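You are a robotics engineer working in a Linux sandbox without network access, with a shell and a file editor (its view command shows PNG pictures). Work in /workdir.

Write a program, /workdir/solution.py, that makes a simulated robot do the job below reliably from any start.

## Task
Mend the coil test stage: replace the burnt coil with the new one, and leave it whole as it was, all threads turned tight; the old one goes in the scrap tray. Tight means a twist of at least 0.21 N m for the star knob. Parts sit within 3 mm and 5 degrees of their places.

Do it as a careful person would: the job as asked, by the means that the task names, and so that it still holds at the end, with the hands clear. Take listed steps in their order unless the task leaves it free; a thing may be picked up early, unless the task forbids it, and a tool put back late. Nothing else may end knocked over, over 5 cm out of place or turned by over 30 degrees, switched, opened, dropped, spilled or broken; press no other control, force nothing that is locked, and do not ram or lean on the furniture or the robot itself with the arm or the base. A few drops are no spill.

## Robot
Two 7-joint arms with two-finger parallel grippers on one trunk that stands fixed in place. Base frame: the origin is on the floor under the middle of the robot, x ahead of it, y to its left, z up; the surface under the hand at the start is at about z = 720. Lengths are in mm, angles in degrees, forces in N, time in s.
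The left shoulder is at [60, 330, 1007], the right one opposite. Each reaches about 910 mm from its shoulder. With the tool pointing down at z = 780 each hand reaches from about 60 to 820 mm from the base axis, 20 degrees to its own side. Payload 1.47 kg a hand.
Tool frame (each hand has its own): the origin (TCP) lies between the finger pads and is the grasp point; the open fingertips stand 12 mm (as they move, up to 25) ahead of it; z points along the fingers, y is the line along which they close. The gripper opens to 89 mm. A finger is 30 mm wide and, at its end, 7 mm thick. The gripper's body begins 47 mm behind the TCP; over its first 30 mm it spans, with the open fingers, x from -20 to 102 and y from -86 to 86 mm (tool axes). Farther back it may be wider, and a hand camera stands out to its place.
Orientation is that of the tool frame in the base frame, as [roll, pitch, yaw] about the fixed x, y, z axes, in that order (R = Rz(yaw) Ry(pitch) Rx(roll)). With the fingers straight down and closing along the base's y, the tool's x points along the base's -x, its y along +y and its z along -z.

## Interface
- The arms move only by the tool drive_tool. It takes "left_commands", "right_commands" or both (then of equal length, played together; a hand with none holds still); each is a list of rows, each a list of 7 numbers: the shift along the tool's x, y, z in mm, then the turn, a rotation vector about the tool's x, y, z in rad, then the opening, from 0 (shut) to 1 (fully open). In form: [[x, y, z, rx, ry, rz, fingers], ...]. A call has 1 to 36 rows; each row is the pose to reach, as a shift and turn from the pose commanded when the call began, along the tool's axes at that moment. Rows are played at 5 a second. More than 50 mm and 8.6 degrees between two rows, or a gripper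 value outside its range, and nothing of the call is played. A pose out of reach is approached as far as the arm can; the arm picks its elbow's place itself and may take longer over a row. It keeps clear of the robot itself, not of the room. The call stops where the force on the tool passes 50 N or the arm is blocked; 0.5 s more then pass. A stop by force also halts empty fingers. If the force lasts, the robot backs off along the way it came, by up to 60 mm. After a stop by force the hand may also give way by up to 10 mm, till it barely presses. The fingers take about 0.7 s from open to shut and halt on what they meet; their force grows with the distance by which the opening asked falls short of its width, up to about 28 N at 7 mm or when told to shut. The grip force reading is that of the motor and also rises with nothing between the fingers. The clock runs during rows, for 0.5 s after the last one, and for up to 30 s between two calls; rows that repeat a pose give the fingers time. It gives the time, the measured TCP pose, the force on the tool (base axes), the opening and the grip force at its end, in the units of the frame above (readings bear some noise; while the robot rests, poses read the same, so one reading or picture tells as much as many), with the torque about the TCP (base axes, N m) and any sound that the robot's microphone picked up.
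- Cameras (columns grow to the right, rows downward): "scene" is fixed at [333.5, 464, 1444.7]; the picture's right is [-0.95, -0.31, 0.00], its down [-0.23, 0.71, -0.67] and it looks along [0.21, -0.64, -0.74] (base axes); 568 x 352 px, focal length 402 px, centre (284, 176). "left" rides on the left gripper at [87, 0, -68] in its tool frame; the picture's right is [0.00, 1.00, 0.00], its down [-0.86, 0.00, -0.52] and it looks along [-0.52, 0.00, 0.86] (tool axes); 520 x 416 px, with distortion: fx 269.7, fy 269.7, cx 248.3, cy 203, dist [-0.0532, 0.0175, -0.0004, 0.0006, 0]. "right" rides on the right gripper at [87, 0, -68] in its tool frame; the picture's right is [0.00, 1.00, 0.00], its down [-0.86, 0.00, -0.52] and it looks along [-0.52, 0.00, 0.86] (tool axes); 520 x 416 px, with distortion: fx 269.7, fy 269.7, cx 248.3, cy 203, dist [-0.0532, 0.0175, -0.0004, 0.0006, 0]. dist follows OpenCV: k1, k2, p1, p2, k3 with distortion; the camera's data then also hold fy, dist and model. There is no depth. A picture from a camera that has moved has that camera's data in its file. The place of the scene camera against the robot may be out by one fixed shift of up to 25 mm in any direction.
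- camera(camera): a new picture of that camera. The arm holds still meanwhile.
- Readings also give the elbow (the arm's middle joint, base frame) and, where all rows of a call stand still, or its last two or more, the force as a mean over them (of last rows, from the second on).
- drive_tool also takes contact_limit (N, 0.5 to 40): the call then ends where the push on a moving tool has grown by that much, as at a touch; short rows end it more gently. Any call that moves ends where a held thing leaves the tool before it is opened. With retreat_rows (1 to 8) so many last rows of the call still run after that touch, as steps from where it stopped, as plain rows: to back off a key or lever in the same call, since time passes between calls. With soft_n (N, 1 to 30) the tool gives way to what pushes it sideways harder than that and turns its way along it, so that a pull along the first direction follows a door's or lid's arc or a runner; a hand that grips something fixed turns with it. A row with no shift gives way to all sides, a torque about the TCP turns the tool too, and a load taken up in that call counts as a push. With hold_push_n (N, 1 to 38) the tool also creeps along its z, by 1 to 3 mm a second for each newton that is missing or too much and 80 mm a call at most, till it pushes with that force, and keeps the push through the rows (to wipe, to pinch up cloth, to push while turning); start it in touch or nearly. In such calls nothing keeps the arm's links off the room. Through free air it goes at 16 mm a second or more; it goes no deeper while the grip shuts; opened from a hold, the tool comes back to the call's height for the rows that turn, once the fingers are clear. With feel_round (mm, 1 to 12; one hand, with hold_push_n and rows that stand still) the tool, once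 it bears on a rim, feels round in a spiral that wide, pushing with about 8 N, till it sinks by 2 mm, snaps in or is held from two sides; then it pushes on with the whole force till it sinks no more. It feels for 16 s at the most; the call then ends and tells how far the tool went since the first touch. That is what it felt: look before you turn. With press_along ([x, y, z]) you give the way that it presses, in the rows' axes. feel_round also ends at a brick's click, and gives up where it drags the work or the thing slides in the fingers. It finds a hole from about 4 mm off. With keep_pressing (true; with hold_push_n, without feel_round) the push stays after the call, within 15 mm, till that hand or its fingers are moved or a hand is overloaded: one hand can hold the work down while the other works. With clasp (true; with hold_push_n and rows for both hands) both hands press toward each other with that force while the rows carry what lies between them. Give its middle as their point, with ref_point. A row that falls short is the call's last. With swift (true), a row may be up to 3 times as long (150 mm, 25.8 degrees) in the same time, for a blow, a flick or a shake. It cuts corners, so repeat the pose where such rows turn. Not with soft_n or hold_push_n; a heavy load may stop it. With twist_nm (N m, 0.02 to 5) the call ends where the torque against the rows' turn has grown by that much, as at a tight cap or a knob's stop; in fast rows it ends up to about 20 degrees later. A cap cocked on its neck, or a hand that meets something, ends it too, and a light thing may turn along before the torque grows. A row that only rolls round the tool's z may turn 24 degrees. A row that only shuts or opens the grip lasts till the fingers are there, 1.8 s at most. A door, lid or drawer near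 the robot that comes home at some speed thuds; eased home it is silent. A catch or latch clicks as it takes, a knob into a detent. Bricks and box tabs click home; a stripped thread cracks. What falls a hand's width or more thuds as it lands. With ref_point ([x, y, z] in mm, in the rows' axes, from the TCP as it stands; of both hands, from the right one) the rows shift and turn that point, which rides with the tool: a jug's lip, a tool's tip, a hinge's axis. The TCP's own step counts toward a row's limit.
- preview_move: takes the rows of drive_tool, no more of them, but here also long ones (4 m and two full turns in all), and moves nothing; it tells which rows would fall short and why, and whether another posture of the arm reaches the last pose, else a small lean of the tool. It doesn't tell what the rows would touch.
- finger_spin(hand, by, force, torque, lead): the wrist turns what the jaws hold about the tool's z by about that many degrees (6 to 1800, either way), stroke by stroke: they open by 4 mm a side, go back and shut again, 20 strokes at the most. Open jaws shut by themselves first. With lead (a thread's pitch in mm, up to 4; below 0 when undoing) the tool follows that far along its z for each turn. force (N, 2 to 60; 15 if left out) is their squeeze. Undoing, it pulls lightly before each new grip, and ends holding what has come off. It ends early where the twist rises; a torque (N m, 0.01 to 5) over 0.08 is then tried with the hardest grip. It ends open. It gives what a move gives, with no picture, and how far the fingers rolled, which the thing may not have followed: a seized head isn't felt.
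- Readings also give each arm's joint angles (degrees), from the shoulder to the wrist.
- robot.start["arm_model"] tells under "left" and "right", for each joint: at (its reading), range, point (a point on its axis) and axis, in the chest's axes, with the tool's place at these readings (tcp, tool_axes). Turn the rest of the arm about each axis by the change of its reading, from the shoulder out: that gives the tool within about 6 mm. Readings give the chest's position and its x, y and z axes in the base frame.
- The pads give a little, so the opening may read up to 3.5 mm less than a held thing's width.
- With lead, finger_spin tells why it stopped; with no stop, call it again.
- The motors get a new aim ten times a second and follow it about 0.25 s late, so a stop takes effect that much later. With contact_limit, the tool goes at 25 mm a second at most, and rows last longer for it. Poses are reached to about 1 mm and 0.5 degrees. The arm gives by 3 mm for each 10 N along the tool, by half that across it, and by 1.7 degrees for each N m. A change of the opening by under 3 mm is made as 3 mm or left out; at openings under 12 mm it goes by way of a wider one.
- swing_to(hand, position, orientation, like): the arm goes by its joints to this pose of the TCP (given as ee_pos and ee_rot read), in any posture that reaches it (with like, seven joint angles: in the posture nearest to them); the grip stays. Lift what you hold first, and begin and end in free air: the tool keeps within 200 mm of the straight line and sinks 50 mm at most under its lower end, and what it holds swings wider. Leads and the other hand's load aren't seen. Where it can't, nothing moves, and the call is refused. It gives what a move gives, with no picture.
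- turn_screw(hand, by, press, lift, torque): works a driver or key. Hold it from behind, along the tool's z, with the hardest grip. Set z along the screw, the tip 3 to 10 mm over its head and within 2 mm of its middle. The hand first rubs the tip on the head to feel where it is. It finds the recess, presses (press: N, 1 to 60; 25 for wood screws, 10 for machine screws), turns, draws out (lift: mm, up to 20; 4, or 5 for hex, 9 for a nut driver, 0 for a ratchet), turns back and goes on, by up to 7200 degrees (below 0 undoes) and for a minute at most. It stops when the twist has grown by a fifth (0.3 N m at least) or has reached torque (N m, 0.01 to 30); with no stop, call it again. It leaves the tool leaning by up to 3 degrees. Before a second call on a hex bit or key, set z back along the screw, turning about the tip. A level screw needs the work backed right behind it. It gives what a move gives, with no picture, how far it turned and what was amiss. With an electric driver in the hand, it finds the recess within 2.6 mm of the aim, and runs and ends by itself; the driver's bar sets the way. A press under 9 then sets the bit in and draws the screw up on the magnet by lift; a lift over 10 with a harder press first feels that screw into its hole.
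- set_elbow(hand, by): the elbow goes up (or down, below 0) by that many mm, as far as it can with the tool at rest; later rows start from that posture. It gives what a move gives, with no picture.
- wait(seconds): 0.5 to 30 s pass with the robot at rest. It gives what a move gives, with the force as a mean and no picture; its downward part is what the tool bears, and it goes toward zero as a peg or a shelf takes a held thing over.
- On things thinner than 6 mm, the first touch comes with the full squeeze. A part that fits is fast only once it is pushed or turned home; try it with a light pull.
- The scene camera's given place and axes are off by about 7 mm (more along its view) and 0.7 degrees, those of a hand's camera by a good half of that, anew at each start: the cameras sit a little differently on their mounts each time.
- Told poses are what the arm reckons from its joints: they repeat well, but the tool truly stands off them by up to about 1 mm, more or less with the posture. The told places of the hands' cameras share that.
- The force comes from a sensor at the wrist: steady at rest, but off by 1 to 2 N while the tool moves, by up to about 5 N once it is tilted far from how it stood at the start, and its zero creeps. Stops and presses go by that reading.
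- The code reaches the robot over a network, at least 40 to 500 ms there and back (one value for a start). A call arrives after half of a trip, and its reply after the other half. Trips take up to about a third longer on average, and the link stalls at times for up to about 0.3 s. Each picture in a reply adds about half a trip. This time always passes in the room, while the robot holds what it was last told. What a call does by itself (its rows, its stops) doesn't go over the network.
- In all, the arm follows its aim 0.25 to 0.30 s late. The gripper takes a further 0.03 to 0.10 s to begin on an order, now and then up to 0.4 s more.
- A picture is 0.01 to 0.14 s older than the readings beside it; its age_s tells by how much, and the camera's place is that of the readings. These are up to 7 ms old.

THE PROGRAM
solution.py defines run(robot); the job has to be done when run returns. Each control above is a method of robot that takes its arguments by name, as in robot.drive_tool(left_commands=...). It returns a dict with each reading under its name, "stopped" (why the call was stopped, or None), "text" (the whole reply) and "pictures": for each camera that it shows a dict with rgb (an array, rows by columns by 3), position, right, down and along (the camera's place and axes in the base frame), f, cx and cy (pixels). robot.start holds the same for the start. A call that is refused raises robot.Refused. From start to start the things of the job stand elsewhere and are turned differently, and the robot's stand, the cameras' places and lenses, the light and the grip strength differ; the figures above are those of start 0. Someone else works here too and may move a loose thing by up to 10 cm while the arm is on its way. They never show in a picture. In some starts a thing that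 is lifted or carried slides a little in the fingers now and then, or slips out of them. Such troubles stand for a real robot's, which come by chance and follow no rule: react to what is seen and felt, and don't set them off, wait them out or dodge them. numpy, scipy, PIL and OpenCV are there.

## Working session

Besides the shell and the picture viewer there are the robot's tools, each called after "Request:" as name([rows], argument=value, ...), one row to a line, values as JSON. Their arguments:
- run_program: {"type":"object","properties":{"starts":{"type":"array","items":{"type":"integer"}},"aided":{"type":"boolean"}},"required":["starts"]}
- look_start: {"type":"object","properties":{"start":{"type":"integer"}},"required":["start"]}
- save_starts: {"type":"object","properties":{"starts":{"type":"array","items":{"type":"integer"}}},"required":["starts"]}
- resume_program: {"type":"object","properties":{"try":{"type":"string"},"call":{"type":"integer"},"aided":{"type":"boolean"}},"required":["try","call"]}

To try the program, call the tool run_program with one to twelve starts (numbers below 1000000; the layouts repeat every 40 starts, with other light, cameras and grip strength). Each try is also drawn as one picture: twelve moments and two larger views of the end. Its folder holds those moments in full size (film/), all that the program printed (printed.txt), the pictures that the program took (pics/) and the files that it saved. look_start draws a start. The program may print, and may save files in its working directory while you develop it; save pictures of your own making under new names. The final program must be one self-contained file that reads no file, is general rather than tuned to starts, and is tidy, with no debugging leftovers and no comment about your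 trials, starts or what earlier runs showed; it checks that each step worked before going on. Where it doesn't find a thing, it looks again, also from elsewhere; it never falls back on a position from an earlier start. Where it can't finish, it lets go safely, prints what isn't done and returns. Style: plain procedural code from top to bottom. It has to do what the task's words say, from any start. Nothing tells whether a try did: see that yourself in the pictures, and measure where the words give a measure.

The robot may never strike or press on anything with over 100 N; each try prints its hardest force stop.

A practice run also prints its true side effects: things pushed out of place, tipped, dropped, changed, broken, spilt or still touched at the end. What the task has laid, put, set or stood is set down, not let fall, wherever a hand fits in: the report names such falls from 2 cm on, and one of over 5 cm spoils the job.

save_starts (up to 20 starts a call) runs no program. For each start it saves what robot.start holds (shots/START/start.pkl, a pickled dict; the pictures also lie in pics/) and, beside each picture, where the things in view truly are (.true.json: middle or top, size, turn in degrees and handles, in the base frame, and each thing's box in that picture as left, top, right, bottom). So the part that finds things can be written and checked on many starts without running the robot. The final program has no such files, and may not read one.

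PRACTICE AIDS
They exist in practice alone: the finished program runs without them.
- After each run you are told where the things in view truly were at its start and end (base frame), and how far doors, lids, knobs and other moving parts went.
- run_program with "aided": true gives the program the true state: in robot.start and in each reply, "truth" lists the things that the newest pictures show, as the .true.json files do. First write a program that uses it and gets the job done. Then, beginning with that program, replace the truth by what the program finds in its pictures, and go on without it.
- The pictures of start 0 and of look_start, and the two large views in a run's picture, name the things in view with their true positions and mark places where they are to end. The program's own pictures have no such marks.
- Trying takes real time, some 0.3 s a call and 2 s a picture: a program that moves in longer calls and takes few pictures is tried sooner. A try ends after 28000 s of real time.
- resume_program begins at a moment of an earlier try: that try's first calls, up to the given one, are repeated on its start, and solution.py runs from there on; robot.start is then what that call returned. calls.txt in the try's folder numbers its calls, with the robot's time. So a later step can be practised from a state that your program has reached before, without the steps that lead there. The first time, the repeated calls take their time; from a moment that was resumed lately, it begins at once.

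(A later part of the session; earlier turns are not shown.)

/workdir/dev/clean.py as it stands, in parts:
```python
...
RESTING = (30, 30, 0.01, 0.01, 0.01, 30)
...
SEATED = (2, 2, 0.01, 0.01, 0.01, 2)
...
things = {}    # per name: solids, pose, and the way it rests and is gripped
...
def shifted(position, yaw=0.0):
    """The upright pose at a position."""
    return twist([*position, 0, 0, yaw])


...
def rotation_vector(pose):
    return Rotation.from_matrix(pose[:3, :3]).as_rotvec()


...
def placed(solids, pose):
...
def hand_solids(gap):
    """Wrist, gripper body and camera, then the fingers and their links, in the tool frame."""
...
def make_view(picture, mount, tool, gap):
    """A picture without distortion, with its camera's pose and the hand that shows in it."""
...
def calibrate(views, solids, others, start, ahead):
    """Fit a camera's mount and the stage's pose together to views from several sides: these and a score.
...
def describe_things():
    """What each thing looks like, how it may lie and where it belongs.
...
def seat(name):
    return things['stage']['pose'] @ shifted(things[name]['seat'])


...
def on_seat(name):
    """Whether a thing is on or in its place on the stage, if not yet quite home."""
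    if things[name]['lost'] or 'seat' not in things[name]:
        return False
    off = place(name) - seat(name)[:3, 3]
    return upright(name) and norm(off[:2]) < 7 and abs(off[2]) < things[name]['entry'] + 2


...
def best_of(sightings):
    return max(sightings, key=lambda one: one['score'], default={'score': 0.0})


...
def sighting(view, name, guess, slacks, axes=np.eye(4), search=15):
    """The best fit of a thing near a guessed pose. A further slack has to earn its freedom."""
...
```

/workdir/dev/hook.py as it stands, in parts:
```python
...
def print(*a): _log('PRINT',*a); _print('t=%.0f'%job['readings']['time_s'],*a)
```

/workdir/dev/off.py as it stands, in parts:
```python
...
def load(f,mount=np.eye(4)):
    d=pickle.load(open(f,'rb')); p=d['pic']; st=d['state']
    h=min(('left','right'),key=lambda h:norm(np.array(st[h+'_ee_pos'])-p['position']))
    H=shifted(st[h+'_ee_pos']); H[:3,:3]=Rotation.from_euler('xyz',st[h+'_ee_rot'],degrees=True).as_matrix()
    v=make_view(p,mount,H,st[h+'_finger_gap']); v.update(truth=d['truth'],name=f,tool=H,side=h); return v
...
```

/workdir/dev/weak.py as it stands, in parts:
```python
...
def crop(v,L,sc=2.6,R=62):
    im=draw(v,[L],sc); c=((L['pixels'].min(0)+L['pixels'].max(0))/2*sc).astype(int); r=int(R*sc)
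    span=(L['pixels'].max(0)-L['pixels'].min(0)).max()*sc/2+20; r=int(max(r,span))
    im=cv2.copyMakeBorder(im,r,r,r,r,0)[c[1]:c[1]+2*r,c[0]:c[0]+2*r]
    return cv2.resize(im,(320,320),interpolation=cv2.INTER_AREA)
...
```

Request:
run_program(starts=[412,414,418], aided=true)

```text
start 412: the program ran to its end; ended at 931 s after 512 calls; force stops 0; side effects: none; picture: runs/031_start412/film.png
truly, at the start (base frame, mm): new coil middle [568.0, -164.0, 745.0], turned 28.0 degrees; coil clamp middle [615.0, 50.0, 799.0], turned -90.0 degrees; star knob middle [562.0, 50.0, 803.0], turned -90.0 degrees; star knob middle [668.0, 50.0, 803.0], turned -90.0 degrees; burnt coil middle [615.0, 50.0, 761.0], turned -90.0 degrees; scrap top [616.0, 307.0, 724.0], turned -103.0 degrees; scrap tray middle [616.0, 307.0, 735.0], turned -103.0 degrees; terminal block middle [545.0, -365.0, 741.0], turned -90.0 degrees; blue relay middle [615.0, -365.0, 744.0], turned -90.0 degrees; blue relay middle [545.0, -425.0, 744.0], turned 0.0 degrees; left parts holder middle [580.0, -395.0, 728.0], turned -90.0 degrees; yellow fuse middle [615.0, -425.0, 741.0], turned 0.0 degrees
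truly, at the end (base frame, mm): new coil middle [615.0, 50.0, 761.0], turned 89.0 degrees; coil clamp middle [616.0, 50.0, 799.0], turned -90.0 degrees; star knob middle [562.0, 50.0, 803.0], turned 109.0 degrees; star knob middle [668.0, 50.0, 803.0], turned 81.0 degrees; terminal block middle [545.0, -365.0, 741.0], turned -90.0 degrees; scrap tray middle [616.0, 307.0, 735.0], turned -103.0 degrees; blue relay middle [615.0, -365.0, 744.0], turned -90.0 degrees; blue relay middle [545.0, -425.0, 744.0], turned 0.0 degrees; left parts holder middle [580.0, -395.0, 728.0], turned -90.0 degrees; yellow fuse middle [615.0, -425.0, 741.0], turned 0.0 degrees; leaflet middle [830.0, 58.0, 853.0], turned -85.0 degrees
t=351 Trouble: the far knob slipped out of the fingers.
t=555 Trouble: the fingers missed the clamp.
t=762 The far knob is tight at 0.40 N m.
t=919 The near knob is tight at 0.40 N m.
t=931 The stage is mended.

start 414: the program ran to its end; ended at 1024 s after 576 calls; force stops 0; side effects: none; picture: runs/031_start414/film.png
truly, at the start (base frame, mm): new coil middle [613.0, -244.0, 745.0], turned 111.0 degrees; coil clamp middle [665.0, 50.0, 799.0], turned -90.0 degrees; star knob middle [612.0, 50.0, 803.0], turned -90.0 degrees; star knob middle [718.0, 50.0, 803.0], turned -90.0 degrees; burnt coil middle [665.0, 50.0, 761.0], turned -90.0 degrees; scrap top [502.0, 232.0, 724.0], turned -80.0 degrees; scrap tray middle [502.0, 232.0, 735.0], turned -80.0 degrees
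truly, at the end (base frame, mm): new coil middle [665.0, 50.0, 761.0], turned 90.0 degrees; coil clamp middle [665.0, 51.0, 799.0], turned -90.0 degrees; star knob middle [612.0, 50.0, 803.0], turned 81.0 degrees; star knob middle [718.0, 50.0, 803.0], turned -47.0 degrees; burnt coil middle [503.0, 235.0, 749.0], turned -90.0 degrees; scrap top [502.0, 232.0, 724.0], turned -80.0 degrees; scrap tray middle [502.0, 232.0, 735.0], turned -80.0 degrees; terminal block middle [595.0, -365.0, 741.0], turned -90.0 degrees; blue relay middle [595.0, -425.0, 744.0], turned 0.0 degrees; blue relay middle [665.0, -365.0, 744.0], turned -90.0 degrees; left parts holder middle [630.0, -395.0, 728.0], turned -90.0 degrees; yellow fuse middle [665.0, -425.0, 741.0], turned 0.0 degrees
t=873 The far knob is tight at 0.35 N m.
t=1012 The near knob is tight at 0.39 N m.
t=1024 The stage is mended.

start 418: the program ran to its end; ended at 1285 s after 622 calls; force stops 0; side effects: none; picture: runs/031_start418/film.png
truly, at the start (base frame, mm): new coil middle [529.0, -182.0, 745.0], turned -92.0 degrees; coil clamp middle [665.0, -50.0, 799.0], turned -90.0 degrees; star knob middle [612.0, -50.0, 803.0], turned -90.0 degrees; star knob middle [718.0, -50.0, 803.0], turned -90.0 degrees; burnt coil middle [665.0, -50.0, 761.0], turned -90.0 degrees; scrap top [666.0, 207.0, 724.0], turned -81.0 degrees; terminal block middle [595.0, -465.0, 741.0], turned -90.0 degrees; blue relay middle [665.0, -465.0, 744.0], turned -90.0 degrees; blue relay middle [595.0, -525.0, 744.0], turned 0.0 degrees; left parts holder middle [630.0, -495.0, 728.0], turned -90.0 degrees; yellow fuse middle [665.0, -525.0, 741.0], turned 0.0 degrees; leaflet middle [879.0, -44.0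, 853.0], turned -84.0 degrees
truly, at the end (base frame, mm): new coil middle [666.0, -50.0, 761.0], turned -90.0 degrees; coil clamp middle [665.0, -50.0, 799.0], turned -90.0 degrees; star knob middle [612.0, -50.0, 803.0], turned -13.0 degrees; star knob middle [718.0, -50.0, 803.0], turned -140.0 degrees; burnt coil middle [666.0, 205.0, 749.0], turned -90.0 degrees; scrap top [666.0, 207.0, 724.0], turned -81.0 degrees; scrap tray middle [666.0, 207.0, 735.0], turned -81.0 degrees; terminal block middle [595.0, -465.0, 741.0], turned -90.0 degrees; blue relay middle [665.0, -465.0, 744.0], turned -90.0 degrees; blue relay middle [595.0, -525.0, 744.0], turned 0.0 degrees; left parts holder middle [630.0, -495.0, 728.0], turned -90.0 degrees; yellow fuse middle [665.0, -525.0, 741.0], turned 0.0 degrees
t=647 Trouble: the new coil slipped out of the fingers.
t=674 Trouble: the new coil slipped out of the fingers.
t=802 Trouble: the far knob slipped out of the fingers.
t=1103 The far knob is tight at 0.34 N m.
t=1272 The near knob is tight at 0.33 N m.
t=1285 The stage is mended.
```

```bash
cd /workdir && cp dev/final_v1.py solution.py && cat runs/030_start418/pics/012_*.json; echo; ls runs/030_start418/pics | grep png | tr '\n' ' '; echo; ls runs/030_start414/pics | grep png | tr '\n' ' '; echo; sed -n 270,345p runs/030_start418/calls.txt | tr '\n' ';'; echo; cat dev/calv.py
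```

```text
{"position": [622.3, -104.6, 968.3], "right": [-0.8918, 0.4524, -0.0024], "down": [0.4271, 0.8437, 0.3252], "along": [0.1492, 0.289, -0.9456], "f": 269.7, "cx": 248.3, "cy": 203.0, "fy": 269.7, "dist": [-0.0532, 0.0175, -0.0004, 0.0006, 0], "model": "radial", "age_s": 0.034}
000_left.png 000_right.png 000_scene.png 005_right.png 007_left.png 012_left.png 017_left.png 020_left.png 024_left.png 031_right.png 035_right.png 038_right.png 042_right.png 046_right.png 051_right.png 138_right.png 142_right.png 282_right.png 287_right.png 303_right.png 310_left.png 321_left.png 328_left.png 336_right.png 347_right.png 355_right.png 360_right.png 366_right.png 378_right.png 385_right.png 390_right.png 402_right.png 518_right.png 522_right.png 534_right.png 608_right.png 
000_left.png 000_right.png 000_scene.png 004_right.png 006_left.png 011_right.png 015_right.png 018_right.png 022_right.png 029_left.png 033_left.png 036_left.png 040_left.png 044_left.png 049_left.png 136_left.png 141_left.png 280_left.png 286_left.png 302_left.png 308_left.png 320_left.png 328_left.png 335_right.png 348_right.png 351_right.png 356_right.png 368_right.png 382_right.png 388_right.png 395_left.png 406_left.png 414_left.png 419_left.png 430_left.png 549_left.png 553_left.png 565_left.png 640_left.png 
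270 592.8 s drive_tool;271 594.7 s drive_tool;272 596.3 s drive_tool;273 597.7 s wait;274 599.4 s drive_tool;275 601.9 s drive_tool;276 603.2 s drive_tool;277 605.6 s drive_tool;278 607.0 s wait;279 607.4 s camera;280 612.0 s drive_tool;281 613.4 s wait;282 617.6 s drive_tool;283 619.1 s drive_tool;284 620.8 s drive_tool;285 622.2 s wait;286 622.6 s camera;287 624.6 s drive_tool;288 626.4 s drive_tool;289 629.9 s drive_tool;290 632.4 s drive_tool;291 634.9 s drive_tool;292 636.3 s wait;293 636.6 s camera;294 638.4 s drive_tool;295 640.2 s drive_tool;296 641.8 s drive_tool;297 643.1 s wait;298 645.1 s drive_tool;299 647.6 s drive_tool;300 649.1 s drive_tool;301 651.8 s drive_tool;302 655.0 s drive_tool;303 656.4 s wait;304 656.8 s camera;305 659.4 s drive_tool;306 660.8 s wait;307 661.9 s drive_tool;308 663.3 s wait;309 668.8 s drive_tool;310 670.2 s wait;311 670.6 s camera;312 672.8 s drive_tool;313 674.3 s drive_tool;314 676.0 s drive_tool;315 677.4 s wait;316 677.8 s camera;317 679.6 s drive_tool;318 680.9 s drive_tool;319 683.9 s drive_tool;320 687.8 s drive_tool;321 689.2 s wait;322 689.6 s camera;323 691.5 s drive_tool;324 693.7 s drive_tool;325 695.2 s drive_tool;326 696.6 s wait;327 698.1 s drive_tool;328 700.2 s drive_tool;329 701.7 s drive_tool;330 704.1 s drive_tool;331 705.4 s drive_tool;332 706.8 s wait;333 707.2 s camera;334 708.7 s drive_tool;335 710.1 s wait;336 714.4 s drive_tool;337 716.0 s drive_tool;338 717.7 s drive_tool;339 719.1 s wait;340 719.5 s camera;341 721.3 s drive_tool;342 723.6 s drive_tool;343 727.1 s drive_tool;344 728.5 s wait;345 728.9 s camera;
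exec(open('/workdir/dev/show.py').read().split("if __name__")[0])
import re
def calrun(run,first):
    restore(pkl(run,first)); views=[load(pkl(run,first+i)) for i in range(4)]
    parts = [solid for name in things if on_seat(name) for solid in placed(things[name]['solids'], shifted(things[name]['seat']))]
    centred = [solid for solid in parts if solid['material'] == 'brass']; loose = [solid for solid in parts if solid['material'] != 'brass']
    return [calibrate(views, things['stage']['solids'] + centred, loose, things['stage']['pose'],a) for a in (0,-10,10,-20,20)]
for r in sorted(sum([glob.glob(f'/workdir/runs/{p}*') for p in sys.argv[1:]],[])):
    L=open(r+'/log.txt').read()
    ns=[int(x) for x in re.findall(r'LOOK v(\d+)',L.split('/hover_over')[0].split('hover_over/')[0].split('PLAN')[0])][-9:-1] if 'start300' not in r else list(range(3,11))
    for first in ns[::4]:
        t0=time.time(); R=calrun(r.split('/')[-1],first); b=best_of(R)
        print(r[-12:],first,b['mount'][:3,3].round(1),np.degrees(rotation_vector(b['mount'])).round(2),b['pose'][:2,3].round(1),[round(float(x['score']),2) for x in R],'%.1fs'%(time.time()-t0),flush=True)
```

```bash
cd /workdir && export OMP_NUM_THREADS=1 OPENBLAS_NUM_THREADS=1 && cat > dev/offl.py <<'E'
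import sys,glob,json,os
exec(open('/workdir/dev/clean.py').read())
from PIL import Image
CAM=np.eye(4); CAM[:3,3]=[87,0,-68]
CAM[:3,:3]=Rotation.from_matrix(np.array([[0,1,0],[-0.857,0,-0.515],[-0.515,0,0.857]]).T).as_matrix()
def vload(f,mount,gap):
    p=json.load(open(f[:-4]+'.json')); p['rgb']=np.array(Image.open(f).convert('RGB'))
    v=make_view(p,mount,np.eye(4),gap); T=v['told']@inv(CAM); v['tool']=T; v['hand']=placed(hand_solids(gap)[3:],T); return v
def setup(run,xy):
    fs=[f for f in sorted(glob.glob(f'/workdir/runs/{run}/pics/*.png')) if not os.path.basename(f).startswith('000')]
    describe_things(); things['stage'].update(pose=shifted((*xy,720)),lost=False)
    for part in ('burnt coil','clamp','near knob','far knob'): things[part].update(pose=seat(part),lost=False)
    mounts={}
    for i in (2,6):
        views=[vload(f,np.eye(4),89) for f in fs[i:i+4]]; hand=fs[i][:-4].split('_')[-1]
        parts = [solid for name in things if on_seat(name) for solid in placed(things[name]['solids'], shifted(things[name]['seat']))]
        centred = [s for s in parts if s['material'] == 'brass']; loose = [s for s in parts if s['material'] != 'brass']
        b=best_of([calibrate(views, things['stage']['solids'] + centred, loose, things['stage']['pose'],a) for a in (0,-10,10)])
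        mounts[hand]=b['mount']; print(hand,'mount',b['mount'][:3,3].round(1),np.degrees(rotation_vector(b['mount'])).round(2),'stage',(b['pose'][:2,3]-xy).round(1),round(b['score'],2))
    return fs,mounts
if __name__=='__main__':
  for a in sys.argv[1:]:
    run,x,y,first=a.split(':'); xy=np.array([float(x),float(y)]); print(run)
    fs,mounts=setup(run,xy)
    for n in ('burnt coil','clamp','near knob','far knob'): things[n]['lost']=True
    k=0
    for f in fs:
        no=int(os.path.basename(f)[:3]); hand=f[:-4].split('_')[-1]
        if no<int(first): continue
        v=vload(f,mounts[hand],44); T=v['tool']
        if norm(T[:2,3]-xy)>90: continue
        k+=1
        if k==3: v=vload(f,mounts[hand],60)
        if k>=4: v=vload(f,mounts[hand],25)
        if k>=5: things['clamp'].update(pose=seat('clamp'),lost=False)
        things['new coil'].update(pose=seat('new coil')@shifted((0,0,39 if k==1 else 0)),lost=False)
        st=sighting(v,'stage',shifted((*xy,720)),[RESTING],search=12)
        things['stage']['pose']=st['pose']
        out=[]
        for sl in ([RESTING],[SEATED],[(5,3,8,0.5,8,2)]):
            c=sighting(v,'new coil',things['new coil']['pose'],sl); rel=inv(seat('new coil'))@c['pose']
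            out.append('%s pitch %.1f s%.2f'%(rel[:3,3].round(1),np.degrees(rotation_vector(rel))[1],c['score']))
        print(no,hand,'tcp',(T[:3,3]-[*xy,761]).round(1),'stage',(st['pose'][:2,3]-xy).round(1),'%.2f'%st['score'],'|',' | '.join(out))
E
python3 dev/offl.py 030_start418:665:-50:345 030_start414:665:50:380 030_start412:615:50:345
```

```text
030_start418
left mount [ 2.6  1.8 -5.5] [-0.57  0.25  0.06] stage [-0.8 -1.1] 0.91
right mount [ 0.6 -2.8  9.2] [-0.19 -0.15  0.21] stage [-0.8  0.5] 0.91
347 right tcp [-2.2 -0.9 68. ] stage [-0.8  0.5] 0.94 | [-0.  -1.1 39. ] pitch 0.0 s0.82 | [ 0.1 -1.  39. ] pitch 0.0 s0.81 | [ 1.8 -1.3 41. ] pitch 0.4 s0.81
355 right tcp [-3.4  0.8 29.3] stage [-0.9  0.5] 0.97 | [-1.8  0.3  0. ] pitch -0.0 s0.84 | [-1.7  0.3  0. ] pitch -0.0 s0.84 | [-0.9  0.3  0.9] pitch -0.1 s0.86
360 right tcp [-1.9  1.5 76. ] stage [-1.   0.5] 0.95 | [ 0.2 -0.1 -0. ] pitch -0.0 s0.91 | [-0.1  0.3 -0. ] pitch -0.0 s0.92 | [ 2.3 -0.2  3.2] pitch -0.8 s0.95
378 right tcp [-2.9 -0.4 90.1] stage [-1.   0.6] 0.92 | [ 2.6 -0.4  0. ] pitch 0.0 s0.55 | [ 1.8 -0.4  0. ] pitch 0.0 s0.57 | [ 3.2 -0.2  3.1] pitch 0.1 s0.59
385 right tcp [ -1.6   0.3 109.3] stage [-0.8  0.5] 0.95 | [ 2.8 -0.2 -0. ] pitch 0.0 s0.78 | [ 0.7 -0.5 -0. ] pitch 0.0 s0.85 | [ 2.6 -0.2  2.5] pitch 0.0 s0.89
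402 right tcp [51.4 -2.6 86.6] stage [-0.7 -0. ] 0.91 | [ 0.5 -0.4 -0. ] pitch 0.0 s0.87 | [ 0.3 -0.3 -0. ] pitch 0.0 s0.86 | [ 0.4 -0.5  0.1] pitch 1.9 s0.87
518 right tcp [ 50.4  -3.  110.6] stage [-1.3  0.3] 0.95 | [1.2 0.4 0. ] pitch -0.0 s0.87 | [ 0.4 -0.2  0. ] pitch -0.0 s0.88 | [-0.5 -0.1 -2.2] pitch -0.1 s0.88
534 right tcp [-55.2  -1.2  84.8] stage [-0.7  0.5] 0.93 | [ 1.4 -0.4 -0. ] pitch -0.0 s0.88 | [ 0.8 -0.4  0. ] pitch -0.0 s0.86 | [ 0.6 -0.1  2. ] pitch 0.4 s0.90
608 right tcp [-54.1   0.2 108.2] stage [-0.7  0.1] 0.91 | [ 1.7 -0.2 -0. ] pitch 0.0 s0.89 | [ 1.4 -0.  -0. ] pitch 0.0 s0.88 | [ 1.6 -0.2 -0.4] pitch 0.4 s0.88
030_start414
right mount [-0.1  5.5 -1.5] [0.34 0.09 0.14] stage [-0.4  1.5] 0.91
left mount [-0.5 -1.8 -1.1] [-0.09  0.1  -0.19] stage [-1.3 -0.7] 0.9
382 right tcp [-3.2  0.6 30.8] stage [-0.6  1.3] 0.90 | [ 0.2  3.2 39. ] pitch -0.0 s0.33 | [ 0.4  2.7 39. ] pitch -0.0 s0.33 | [-2.3  2.5 36.7] pitch -1.0 s0.36
388 right tcp [-1.1  0.6 75.9] stage [-0.4  1.5] 0.95 | [ 0.5  0.1 -0. ] pitch -0.0 s0.96 | [ 0.5  0.1 -0. ] pitch -0.0 s0.96 | [1.4 0.2 1.8] pitch 2.7 s0.94
406 left tcp [-1.9  1.1 92.7] stage [-1.4 -0.7] 0.87 | [ 1.7 -1.2  0. ] pitch -0.0 s0.66 | [ 2.  -0.1  0. ] pitch -0.0 s0.64 | [ 3.2 -0.1  1.4] pitch 0.3 s0.62
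414 left tcp [ -2.1  -0.9 107.6] stage [-1.5 -0.6] 0.91 | [ 6.  -0.2  0. ] pitch 0.0 s0.47 | [ 1.5 -0.   0. ] pitch 0.0 s0.51 | [ 5.1 -0.1 -1.3] pitch 1.0 s0.48
430 left tcp [48.7 -1.7 88.5] stage [-1.3 -1. ] 0.97 | [-0.2  0.4 -0. ] pitch 0.0 s0.00 | [-0.2  0.4 -0. ] pitch 0.0 s0.00 | [-0.2  0.4 -0. ] pitch 0.0 s0.00
549 left tcp [ 48.3  -1.8 109.6] stage [-1.6 -1. ] 0.92 | [-4.3 -4.8 -0. ] pitch 0.0 s0.57 | [ 0.5 -0.5 -0. ] pitch -0.0 s0.71 | [-0.1 -0.1  3.6] pitch -0.2 s0.73
565 left tcp [-54.6  -1.8  86. ] stage [-1.4 -0.8] 0.86 | [1.5 0.1 0. ] pitch -0.0 s0.93 | [1.4 0.1 0. ] pitch -0.0 s0.93 | [1.4 0.2 0.3] pitch -0.2 s0.92
640 left tcp [-54.9  -0.8 109.4] stage [-1.4 -0.6] 0.92 | [ 1.8 -0.1  0. ] pitch 0.0 s0.91 | [ 1.8 -0.1  0. ] pitch 0.0 s0.91 | [1.9 0.4 3. ] pitch -0.0 s0.90
030_start412
right mount [ 0.3 -2.4  5.5] [ 0.07 -0.21  0.05] stage [-0.3  1.4] 0.91
left mount [ 2.  -2.1 -6.5] [-0.2  -0.01 -0.16] stage [1.  0.3] 0.9
348 left tcp [-1.   0.1 68.7] stage [1.2 0.3] 0.93 | [ 2.  -0.1 39. ] pitch 0.0 s0.83 | [ 1.7 -0.2 39. ] pitch 0.0 s0.83 | [ 2.  -0.2 39.2] pitch -1.2 s0.83
365 left tcp [-2.5 -0.2 33.2] stage [1.1 0.3] 0.93 | [-3.9 -1.1  0. ] pitch -0.0 s0.90 | [-3.3 -1.   0. ] pitch -0.0 s0.91 | [-2.6  0.1  1.5] pitch -1.8 s0.93
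370 left tcp [ 0.9  0.1 78.7] stage [1.  0.3] 0.93 | [ 2.   0.2 -0. ] pitch 0.0 s0.93 | [ 1.9  0.1 -0. ] pitch 0.0 s0.92 | [2.6 0.3 1.2] pitch 0.5 s0.94
388 left tcp [ 0.   0.4 92. ] stage [0.9 0.6] 0.90 | [4.7 0.4 0. ] pitch -0.0 s0.62 | [1.6 0.3 0. ] pitch -0.0 s0.64 | [3.7 0.3 0.4] pitch 0.1 s0.64
404 left tcp [  1.    0.6 108.1] stage [0.7 0.5] 0.94 | [ 3.5  0.8 -0. ] pitch 0.0 s0.89 | [ 1.9  0.5 -0. ] pitch 0.0 s0.92 | [2.9 0.6 0.5] pitch -0.2 s0.95
421 left tcp [53.9 -0.6 87.6] stage [1.1 0.4] 0.83 | [ 2.3  0.4 -0. ] pitch 0.0 s0.92 | [ 1.9  0.4 -0. ] pitch 0.0 s0.89 | [ 1.4 -0.4 -2.1] pitch 0.3 s0.94
492 left tcp [ 53.5  -0.9 109.5] stage [0.7 0. ] 0.89 | [2.  0.8 0. ] pitch -0.0 s0.95 | [1.5 0.7 0. ] pitch -0.0 s0.93 | [ 1.2  0.3 -1.7] pitch 1.6 s0.89
510 left tcp [-53.3  -0.1  87.2] stage [0.6 0.3] 0.90 | [ 2.2  0.3 -0. ] pitch 0.0 s0.93 | [ 2.1  0.3 -0. ] pitch 0.0 s0.94 | [2.  0.8 1.1] pitch 0.3 s0.93
595 left tcp [-53.1   0.4 108.9] stage [0.7 0.4] 0.93 | [ 2.9  0.5 -0. ] pitch -0.0 s0.93 | [ 2.7  0.5 -0. ] pitch -0.0 s0.93 | [2.9 0.8 2.2] pitch 0.3 s0.92
```

```bash
cd /workdir && python3 - <<'E'
from PIL import Image, ImageDraw
fs=['runs/030_start412/pics/348_left.png','runs/030_start412/pics/365_left.png','runs/030_start412/pics/370_left.png','runs/030_start418/pics/347_right.png','runs/030_start418/pics/355_right.png','runs/030_start418/pics/360_right.png']
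M=Image.new('RGB',(3*600,2*600))
for i,f in enumerate(fs):
    im=Image.open(f).convert('RGB').crop((130,80,370,320)).resize((600,600),Image.BICUBIC); ImageDraw.Draw(im).text((5,5),f[9:],fill=(255,255,0)); M.paste(im,((i%3)*600,(i//3)*600))
M.save('/tmp/c.png')
E
grep -n camera runs/030_start412/calls.txt | sed -n 28,36p; sed -n 330,358p runs/030_start412/calls.txt | tr '\n' ';'
```

```text
289:289 577.1 s camera
294:294 585.6 s camera
305:305 603.6 s camera
321:321 627.0 s camera
326:326 632.6 s camera
332:332 642.2 s camera
343:343 658.2 s camera
359:359 679.6 s camera
364:364 687.9 s camera
330 640.7 s drive_tool;331 642.0 s wait;332 642.2 s camera;333 644.0 s drive_tool;334 645.8 s drive_tool;335 647.2 s drive_tool;336 648.5 s wait;337 650.0 s drive_tool;338 652.0 s drive_tool;339 653.5 s drive_tool;340 655.3 s drive_tool;341 656.7 s drive_tool;342 658.0 s wait;343 658.2 s camera;344 659.8 s drive_tool;345 661.0 s wait;346 662.0 s drive_tool;347 663.2 s wait;348 664.2 s drive_tool;349 665.4 s wait;350 666.4 s drive_tool;351 667.7 s wait;352 668.6 s drive_tool;353 669.9 s wait;354 670.8 s drive_tool;355 675.2 s drive_tool;356 676.6 s drive_tool;357 678.1 s drive_tool;358 679.4 s wait;
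```

View /tmp/c.png

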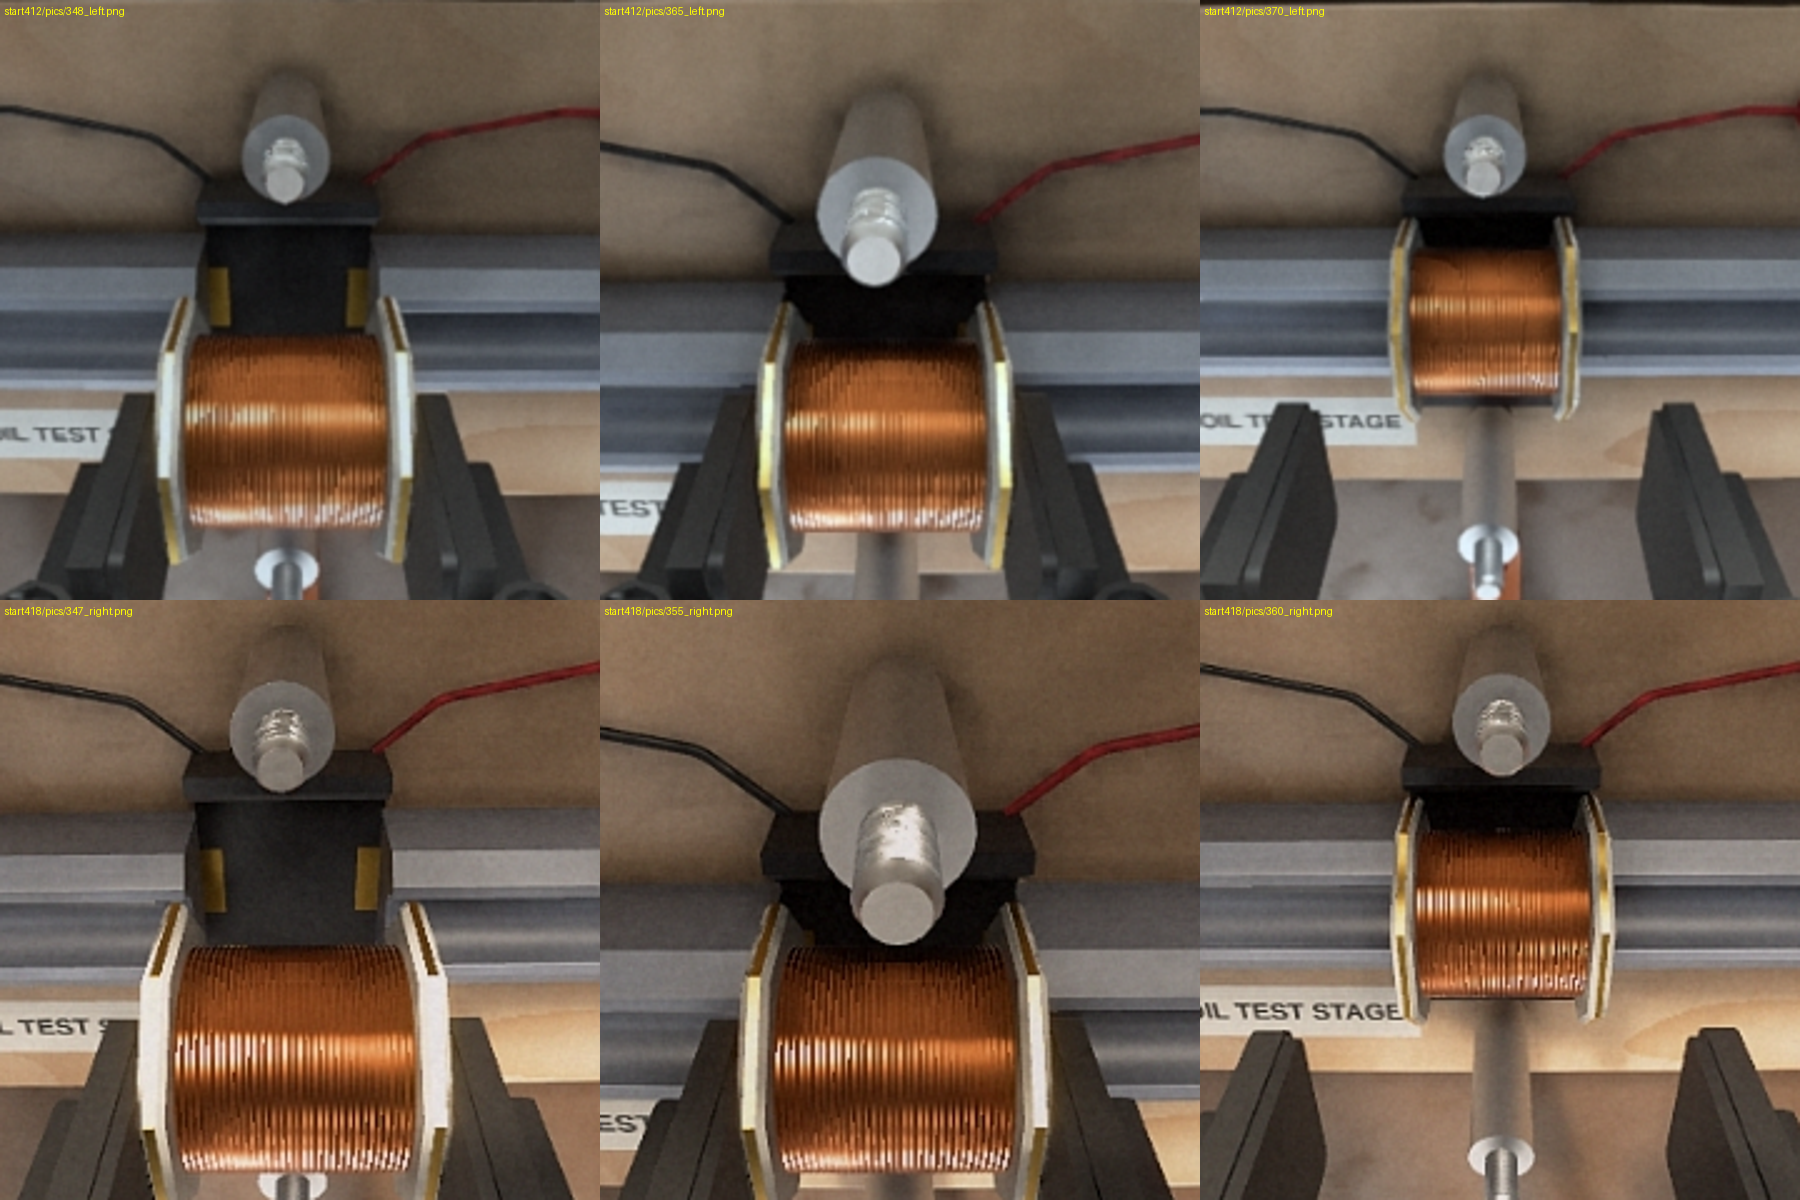

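```bash
cd /workdir && export OMP_NUM_THREADS=1 OPENBLAS_NUM_THREADS=1 && sed -n 1,40p dev/show.py && grep -n "centre_in_cradle" runs/02[5-8]*/log.txt runs/031*/log.txt | cut -c1-150 | head -40; python3 dev/stat.py 026 027 028 031 | cut -c1-170
```

```text
# show.py out.png scale ncols start:vNo:name[:spot|refit] ...   draws the sighting with per-point agreement
exec(open('/workdir/dev/off.py').read())
TN={'near knob':'star knob','far knob':'star knob','clamp':'coil clamp','tray':'scrap tray'}
def restore(f):
    d=pickle.load(open(f,'rb')); describe_things()
    for n,x in d['things'].items():
        things[n].update(pose=x[0],lost=x[1])
        if len(x)>2: things[n].update(things[n]["ways"][-1 if "coil" in n and x[2]==1 and int(f.split("runs/")[1][:3])<19 else x[2]])
        elif 'knob' in n and x[0] is not None: things[n]['pose']=x[0]@shifted((0,0,0),-90)
    arms.clear(); arms.update(d['arms'])
    v=load(f); v=load(f,arms[v['side']]['mount']); return v
def pkl(s,n): return sorted(glob.glob(f'/workdir/runs/*_start{s}/v{int(n):03d}.pkl' if '_' not in s else f'/workdir/runs/{s}/v{int(n):03d}.pkl'))[-1]
if __name__=='__main__':
  ims=[]
  for a in sys.argv[4:]:
    s,n,name,*how=a.split(':'); v=restore(pkl(s,n)); t0=time.time()
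    r=(refit if how==['refit'] else spot)(v,name); lines=[]
    print(a,round(r['score'],2),r.get('tilt'),'pose' in r and (r['pose'][:3,3].round(1),round(tilt_of(r['pose']))),[(t['centre'],t['yaw'],t['tilt']) for t in v['truth'] or [] if t['name']==TN.get(name,name)],'%.1fs'%(time.time()-t0))
    if 'pose' in r: lines.append(outline(v,placed(things[name]['solids'],r['pose']),scenery(name)))
    ims.append(draw(v,lines,float(sys.argv[2])))
  mont(ims,int(sys.argv[3]),sys.argv[1])
runs/025_start294/log.txt:310: 594.0 put_on_stage/centre_in_cradle/move r [662.9, 50.0, 790.5] y-180.2 l-4.2 g44.0 F [-0.3, 0.3, -2.0] Tz -0.01 J [29,
runs/025_start295/log.txt:317: 561.2 put_on_stage/centre_in_cradle/move r [665.0, -51.7, 790.5] y-180.1 l-0.1 g44.0 F [0.4, 0.3, -1.1] Tz 0.03 J [21, 
runs/025_start296/log.txt:258: 462.4 put_on_stage/centre_in_cradle/move r [615.2, -49.6, 790.3] y-179.7 l0.1 g43.9 F [0.1, 0.3, -1.9] Tz 0.0 J [36, 41
runs/025_start302/log.txt:257: 425.5 put_on_stage/centre_in_cradle/move r [616.2, 0.2, 789.9] y-180.9 l0.2 g44.2 F [-0.1, 0.2, -1.4] Tz 0.02 J [46, 48
runs/026_start304/log.txt:325: 524.4 put_on_stage/centre_in_cradle/move r [615.1, 0.6, 789.9] y-179.6 l0.4 g44.0 F [-0.5, 0.0, -1.1] Tz -0.01 J [33, 4
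runs/026_start313/log.txt:371: 685.5 put_on_stage/centre_in_cradle/move r [665.3, 1.5, 790.0] y-179.8 l-0.5 g43.9 F [0.2, 0.1, -1.9] Tz 0.0 J [26, 56,
runs/027_start314/log.txt:337: 601.7 put_on_stage/centre_in_cradle/move r [663.0, 50.4, 790.8] y-179.8 l-4.3 g44.1 F [0.6, 0.6, -1.3] Tz -0.01 J [32, 
runs/027_start321/log.txt:368: 633.5 put_on_stage/centre_in_cradle/move l [616.2, -0.1, 790.5] y179.8 l0.1 g44.0 F [0.6, -0.4, -1.8] Tz 0.0 J [21, 46,
runs/027_start322/log.txt:259: 499.9 put_on_stage/centre_in_cradle/move l [663.8, 100.0, 790.2] y180.0 l-0.2 g43.9 F [-0.3, 0.4, -2.2] Tz 0.01 J [25, 
runs/027_start325/log.txt:258: 463.3 put_on_stage/centre_in_cradle/move l [664.8, 100.4, 790.4] y180.1 l0.5 g44.0 F [-0.1, -0.8, -1.6] Tz 0.0 J [32, 4
runs/028_start321/log.txt:260: 451.6 put_on_stage/centre_in_cradle/move l [615.8, -0.3, 789.9] y180.3 l-0.1 g44.0 F [0.2, -0.3, -1.7] Tz 0.0 J [18, 47
runs/028_start327/log.txt:486: 987.2 put_on_stage/centre_in_cradle/move r [665.8, -49.4, 789.3] y-180.0 l0.1 g44.0 F [0.8, 0.5, -1.3] Tz -0.01 J [19, 
runs/028_start329/log.txt:263: 525.0 put_on_stage/centre_in_cradle/move l [614.7, -49.6, 789.7] y180.4 l-0.3 g44.0 F [0.5, 0.2, -1.6] Tz -0.01 J [25, 
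runs/028_start330/log.txt:259: 436.4 put_on_stage/centre_in_cradle/move r [664.2, -100.5, 789.5] y-180.2 l-0.0 g44.0 F [0.2, 0.3, -1.9] Tz 0.01 J [20,
runs/028_start333/log.txt:313: 546.6 put_on_stage/centre_in_cradle/move r [667.7, -48.7, 791.6] y-180.1 l0.1 g44.0 F [-0.4, 0.0, -1.2] Tz 0.03 J [23, 
runs/028_start334/log.txt:317: 587.5 put_on_stage/centre_in_cradle/move r [663.4, 49.8, 790.1] y-180.2 l-4.2 g44.1 F [-0.2, 0.7, -1.3] Tz 0.01 J [29, 
runs/031_start414/log.txt:314: 555.7 put_on_stage/centre_in_cradle/move r [664.0, 50.7, 790.6] y-179.7 l-4.1 g44.0 F [0.4, 0.1, -1.2] Tz -0.01 J [29, 
runs/031_start418/log.txt:354: 721.8 put_on_stage/centre_in_cradle/move r [663.6, -49.6, 789.7] y-180.0 l0.2 g44.0 F [-0.1, 1.2, -1.3] Tz 0.02 J [24, 
026_start300 | r v023 err(0.4 -0.1 0.5) stage(1.0 -0.2) end true(0 0) seen(0.2 -0.2) | clamp true(0 1) seen(0.4 0.4)
026_start303 | r v023 err(0.5 1.3 0.7) stage(0.3 1.2) end true(0 0) seen(-0.3 -0.2) | clamp true(1 1) seen(0.6 0.7)
026_start304 | r v027 err(0.6 -0.7 0.4) stage(0.1 -0.1) end true(-1 0) seen(-0.6 0.1) | clamp true(0 0) seen(0.2 0.1)
026_start305 | l v023 err(-0.1 -0.8 0.6) stage(-0.2 0.3) end true(0 1) seen(-1.7 0.0) | clamp true(0 0) seen(0.4 0.3)
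026_start306 | r v023 err(1.5 0.2 1.0) stage(0.9 1.1) end true(1 0) seen(-0.4 0.3) | clamp true(0 0) seen(0.1 0.3)
026_start307 | r v027 err(1.2 -1.4 2.2) stage(-0.2 -1.4) end true(0 0) seen(0.4 0.2) | clamp true(0 1) seen(0.4 0.4)
026_start308 | l v023 err(-0.9 -0.9 -1.0) stage(0.8 -0.6) end true(1 0) seen(0.9 -0.3) | clamp true(1 0) seen(0.7 0.0)
026_start309 | r v023 err(1.4 1.2 1.5) stage(0.8 0.6) end true(0 0) seen(1.1 0.4) | clamp true(1 0) seen(1.0 0.5)
026_start310 | r v023 err(0.9 0.1 -0.4) stage(1.9 0.1) end true(1 0) seen(-0.3 0.4) | clamp true(0 1) seen(0.2 0.7)
026_start311 | r v023 err(0.0 -0.6 0.3) stage(-0.3 -0.7) end true(0 0) seen(0.2 -0.4) | clamp true(0 0) seen(0.0 -0.4)
026_start312 | l v029 err(1.0 0.7 -0.3) stage(1.2 0.6) end true(0 0) seen(-0.6 0.5) | clamp true(1 -1) seen(1.0 -0.6)
026_start313 | r v023 err(1.1 -1.0 1.2) stage(0.2 0.0) end true(0 1) seen(-0.1 0.5) | clamp true(0 0) seen(-0.2 -0.5)
027_start314 | r v025 err(-0.4 0.0 0.9) stage(-0.9 -0.2) end true(0 0) seen(-2.0 0.5) | clamp true(0 0) seen(-0.1 -0.3)
027_start315 | r v023 err(2.2 0.8 0.9) stage(1.7 0.6) end true(0 0) seen(-1.4 0.1) | clamp true(1 0) seen(0.6 0.0)
027_start316 | r v023 err(-1.2 -0.9 0.4) stage(-0.7 -0.2) end true(0 0) seen(-0.4 0.4) | clamp true(1 1) seen(0.7 0.6)
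027_start317 | l v023 err(2.0 0.1 2.2) stage(0.0 0.4) end true(0 0) seen(-0.2 -0.5) | clamp true(-1 0) seen(-0.6 -0.5)
027_start318 | r v023 err(0.3 -0.3 0.5) stage(0.7 -0.3) end true(1 1) seen(0.7 0.5) | clamp true(1 1) seen(0.9 0.7)
027_start319 | l v023 err(-0.7 0.0 -0.7) stage(0.0 -0.2) end true(1 0) seen(0.1 0.1) | clamp true(0 0) seen(0.5 -0.6)
027_start320 | r v023 err(-0.8 -0.1 1.0) stage(-0.9 0.8) end true(0 1) seen(-0.2 0.5) | clamp true(1 0) seen(1.0 0.1)
027_start321 | l v031 err(2.6 -0.5 3.1) stage(-0.2 -0.8) end true(1 0) seen(1.9 0.0) | clamp true(1 0) seen(0.7 0.0)
027_start322 | l v023 err(-1.1 0.1 -0.9) stage(-0.6 0.2) end true(-1 0) seen(-1.1 -0.1) | clamp true(0 0) seen(0.2 -0.1)
027_start323 | r v023 err(0.7 1.4 1.5) stage(-0.6 1.2) end true(-1 0) seen(-0.5 0.1) | clamp true(0 1) seen(-0.4 0.5)
027_start324 | l v023 err(-0.2 0.8 0.5) stage(-0.2 0.2) end true(1 0) seen(-0.6 0.2) | clamp true(0 0) seen(0.4 -0.6)
027_start325 | l v023 err(0.0 -0.2 1.0) stage(-0.8 -0.4) end true(0 0) seen(0.3 0.4) | clamp true(0 0) seen(0.6 0.2)
028_start321 | l v023 err(-0.6 -0.6 0.7) stage(-0.4 -0.8) end true(1 0) seen(1.4 0.1) | clamp true(1 0) seen(0.9 0.2)
028_start326 | l v023 err(0.7 -0.7 0.9) stage(0.3 0.4) end true(1 1) seen(-0.4 0.5) | clamp true(0 0) seen(0.2 0.0)
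028_start327 | r v041 err(-0.6 -0.7 -1.4) stage(1.0 0.0) end true(0 1) seen(-0.5 0.2) | clamp true(0 1) seen(0.1 0.3)
028_start328 | r v023 err(0.1 -1.2 0.6) stage(0.3 -0.4) end true(0 1) seen(0.3 0.5) | clamp true(1 1) seen(0.4 0.5)
028_start329 | l v023 err(1.4 0.1 2.2) stage(-0.1 0.4) end true(0 0) seen(-1.0 0.1) | clamp true(0 0) seen(-0.1 0.1)
028_start330 | r v023 err(1.8 -1.2 2.8) stage(-0.6 -0.6) end true(0 0) seen(-1.1 -0.1) | clamp true(-1 1) seen(-0.8 0.9)
028_start331 | l v023 err(0.4 0.5 1.1) stage(0.4 0.5) end true(0 0) seen(-0.7 -0.1) | clamp true(0 0) seen(0.0 -0.3)
028_start332 | l v023 err(-1.3 -0.1 -0.7) stage(-0.1 0.1) end true(1 0) seen(0.8 0.2) | clamp true(0 0) seen(0.3 0.3)
028_start333 | r v023 err(4.0 0.0 2.9) stage(1.2 0.6) end true(0 1) seen(0.4 0.2) | clamp true(0 -1) seen(-0.2 -0.7)
028_start334 | r v023 err(0.4 1.8 1.7) stage(-0.5 1.1) end true(0 0) seen(0.4 -0.3) | clamp true(1 0) seen(0.6 -0.2)
028_start335 | r v023 err(1.9 -0.9 2.1) stage(-0.3 -0.9) end true(0 0) seen(0.1 0.1) | clamp true(0 0) seen(0.0 0.2)
028_start336 | r v025 err(-0.3 1.0 0.4) stage(-0.3 0.8) end true(1 0) seen(0.4 0.0) | clamp true(1 0) seen(0.8 0.0)
031_start412 | l v025 err(1.9 0.1 1.6) stage(1.1 0.0) end true(0 0) seen(-1.7 -0.5) | clamp true(1 0) seen(1.2 -0.2)
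031_start414 | r v023 err(1.0 1.7 2.5) stage(-0.4 1.3) end true(0 0) seen(-0.2 0.2) | clamp true(0 1) seen(0.0 0.6)
031_start418 | r v027 err(-0.9 -0.1 0.4) stage(-0.8 0.4) end true(1 0) seen(0.9 -0.1) | clamp true(0 0) seen(0.4 -0.1)
```

```bash
cd /workdir && export OMP_NUM_THREADS=1 OPENBLAS_NUM_THREADS=1 && cat dev/off.py | head -50; for r in 027_start314 026_start305 031_start412 027_start315 027_start321; do echo $r; grep "SEE.*new coil" runs/$r/log.txt | tail -3 | cut -c1-170; done
```

```text
import sys,os,pickle,time,glob
exec(''.join(open(f).read() for f in sorted(glob.glob('/workdir/src/[1-9]_*.py'))))
describe_things()
def load(f,mount=np.eye(4)):
    d=pickle.load(open(f,'rb')); p=d['pic']; st=d['state']
    h=min(('left','right'),key=lambda h:norm(np.array(st[h+'_ee_pos'])-p['position']))
    H=shifted(st[h+'_ee_pos']); H[:3,:3]=Rotation.from_euler('xyz',st[h+'_ee_rot'],degrees=True).as_matrix()
    v=make_view(p,mount,H,st[h+'_finger_gap']); v.update(truth=d['truth'],name=f,tool=H,side=h); return v
def tru(v,name):
    out=[]
    for t in v['truth'] or []:
        if t['name']==name: out.append(shifted(t['centre'],t['yaw']+(0 if name=='star knob' else 90)))
    return out
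def on_stage(names=('burnt coil','clamp','near knob','far knob')):
    return [s for n in names for s in placed(things[n]['solids'],shifted(things[n]['seat']))]
def draw(v,lines,sc=1.8):
    im=cv2.resize(v['rgb'].astype(np.uint8)[:,:,::-1],None,fx=sc,fy=sc,interpolation=cv2.INTER_CUBIC)
    for c in lines:
        if not len(c['pixels']): continue
        a=agreement(v,c,np.array([-0.6,0,0.6])[None,:,None]*c['normals'][:,None]).max(1)
        for u,k in zip(c['pixels'],a): cv2.circle(im,tuple(int(round(x*16)) for x in (u+.5)*sc-.5),20,(0,255,0) if k>.5 else (255,0,255),-1,cv2.LINE_AA,4)
    cv2.putText(im,v.get('name','')[-36:],(5,14),0,0.45,(0,255,255),1)
    return im
def mont(ims,nc,out):
    ims=list(ims)
    while len(ims)%nc: ims.append(ims[0]*0)
    cv2.imwrite(out,np.vstack([np.hstack(ims[i:i+nc]) for i in range(0,len(ims),nc)]))
def err(T,G,per=180): return (T[:3,3]-G[:3,3]).round(1),round(float(nearest_turn(heading(T)-heading(G),0,per)),1)
027_start314
 591.7   SEE v024 held True new coil 0.87 ([663.5, 50.4, 798.6], 0.1, 'tilt', 0.4) TRUE [([663.0, 51.0, 797.0], 90.0, 0)] 0.2s
 600.4   SEE v025 held True new coil 0.93 ([663.6, 50.0, 761.9], 0.0, 'tilt', 0.4) TRUE [([664.0, 50.0, 761.0], 90.0, 0)] 0.2s
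 605.6   SEE v026 refit new coil 0.92 ([662.0, 50.3, 761.0], 0.5, 'tilt', 0.0) TRUE [([665.0, 50.0, 761.0], 90.0, 0)] 0.0s
026_start305
 548.1   SEE v022 held True new coil 0.87 ([666.3, -49.5, 799.6], -179.9, 'tilt', 0.1) TRUE [([667.0, -49.0, 799.0], 90.0, 0)] 0.2s
 558.7   SEE v023 held True new coil 0.93 ([664.9, -49.8, 761.6], 179.8, 'tilt', 0.2) TRUE [([665.0, -49.0, 761.0], 90.0, 0)] 0.2s
 562.9   SEE v024 refit new coil 0.90 ([662.8, -49.9, 761.0], 179.6, 'tilt', 0.0) TRUE [([665.0, -49.0, 761.0], 90.0, 0)] 0.0s
031_start412
 520.4   SEE v024 held True new coil 0.82 ([615.1, 50.7, 801.2], -179.8, 'tilt', 0.3) TRUE [([614.0, 50.0, 800.0], 90.0, 0)] 0.2s
 530.0   SEE v025 held True new coil 0.92 ([616.9, 50.1, 762.6], 179.4, 'tilt', 0.1) TRUE [([615.0, 50.0, 761.0], 89.0, 0)] 0.2s
 534.6   SEE v026 refit new coil 0.90 ([614.5, 49.6, 761.0], 179.0, 'tilt', 0.0) TRUE [([615.0, 50.0, 761.0], 89.0, 0)] 0.0s
027_start315
 531.6   SEE v022 held True new coil 0.90 ([664.8, 52.9, 801.3], 0.7, 'tilt', 0.1) TRUE [([662.0, 52.0, 800.0], 91.0, 0)] 0.2s
 540.4   SEE v023 held True new coil 0.94 ([667.2, 50.8, 761.9], -0.2, 'tilt', 0.3) TRUE [([665.0, 50.0, 761.0], 90.0, 0)] 0.2s
 544.3   SEE v024 refit new coil 0.93 ([665.2, 50.5, 761.0], -0.1, 'tilt', 0.0) TRUE [([665.0, 50.0, 761.0], 90.0, 0)] 0.0s
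027_start321
 623.5   SEE v030 held True new coil 0.81 ([616.5, -0.2, 801.8], 0.0, 'tilt', 0.2) TRUE [([615.0, 0.0, 800.0], -90.0, 0)] 0.2s
 632.2   SEE v031 held True new coil 0.74 ([615.6, -1.5, 764.1], 0.1, 'tilt', 0.3) TRUE [([613.0, -1.0, 761.0], -90.0, 0)] 0.2s
 637.8   SEE v032 refit new coil 0.86 ([616.6, -0.6, 761.0], 0.2, 'tilt', 0.0) TRUE [([616.0, 0.0, 761.0], -90.0, 0)] 0.0s
```

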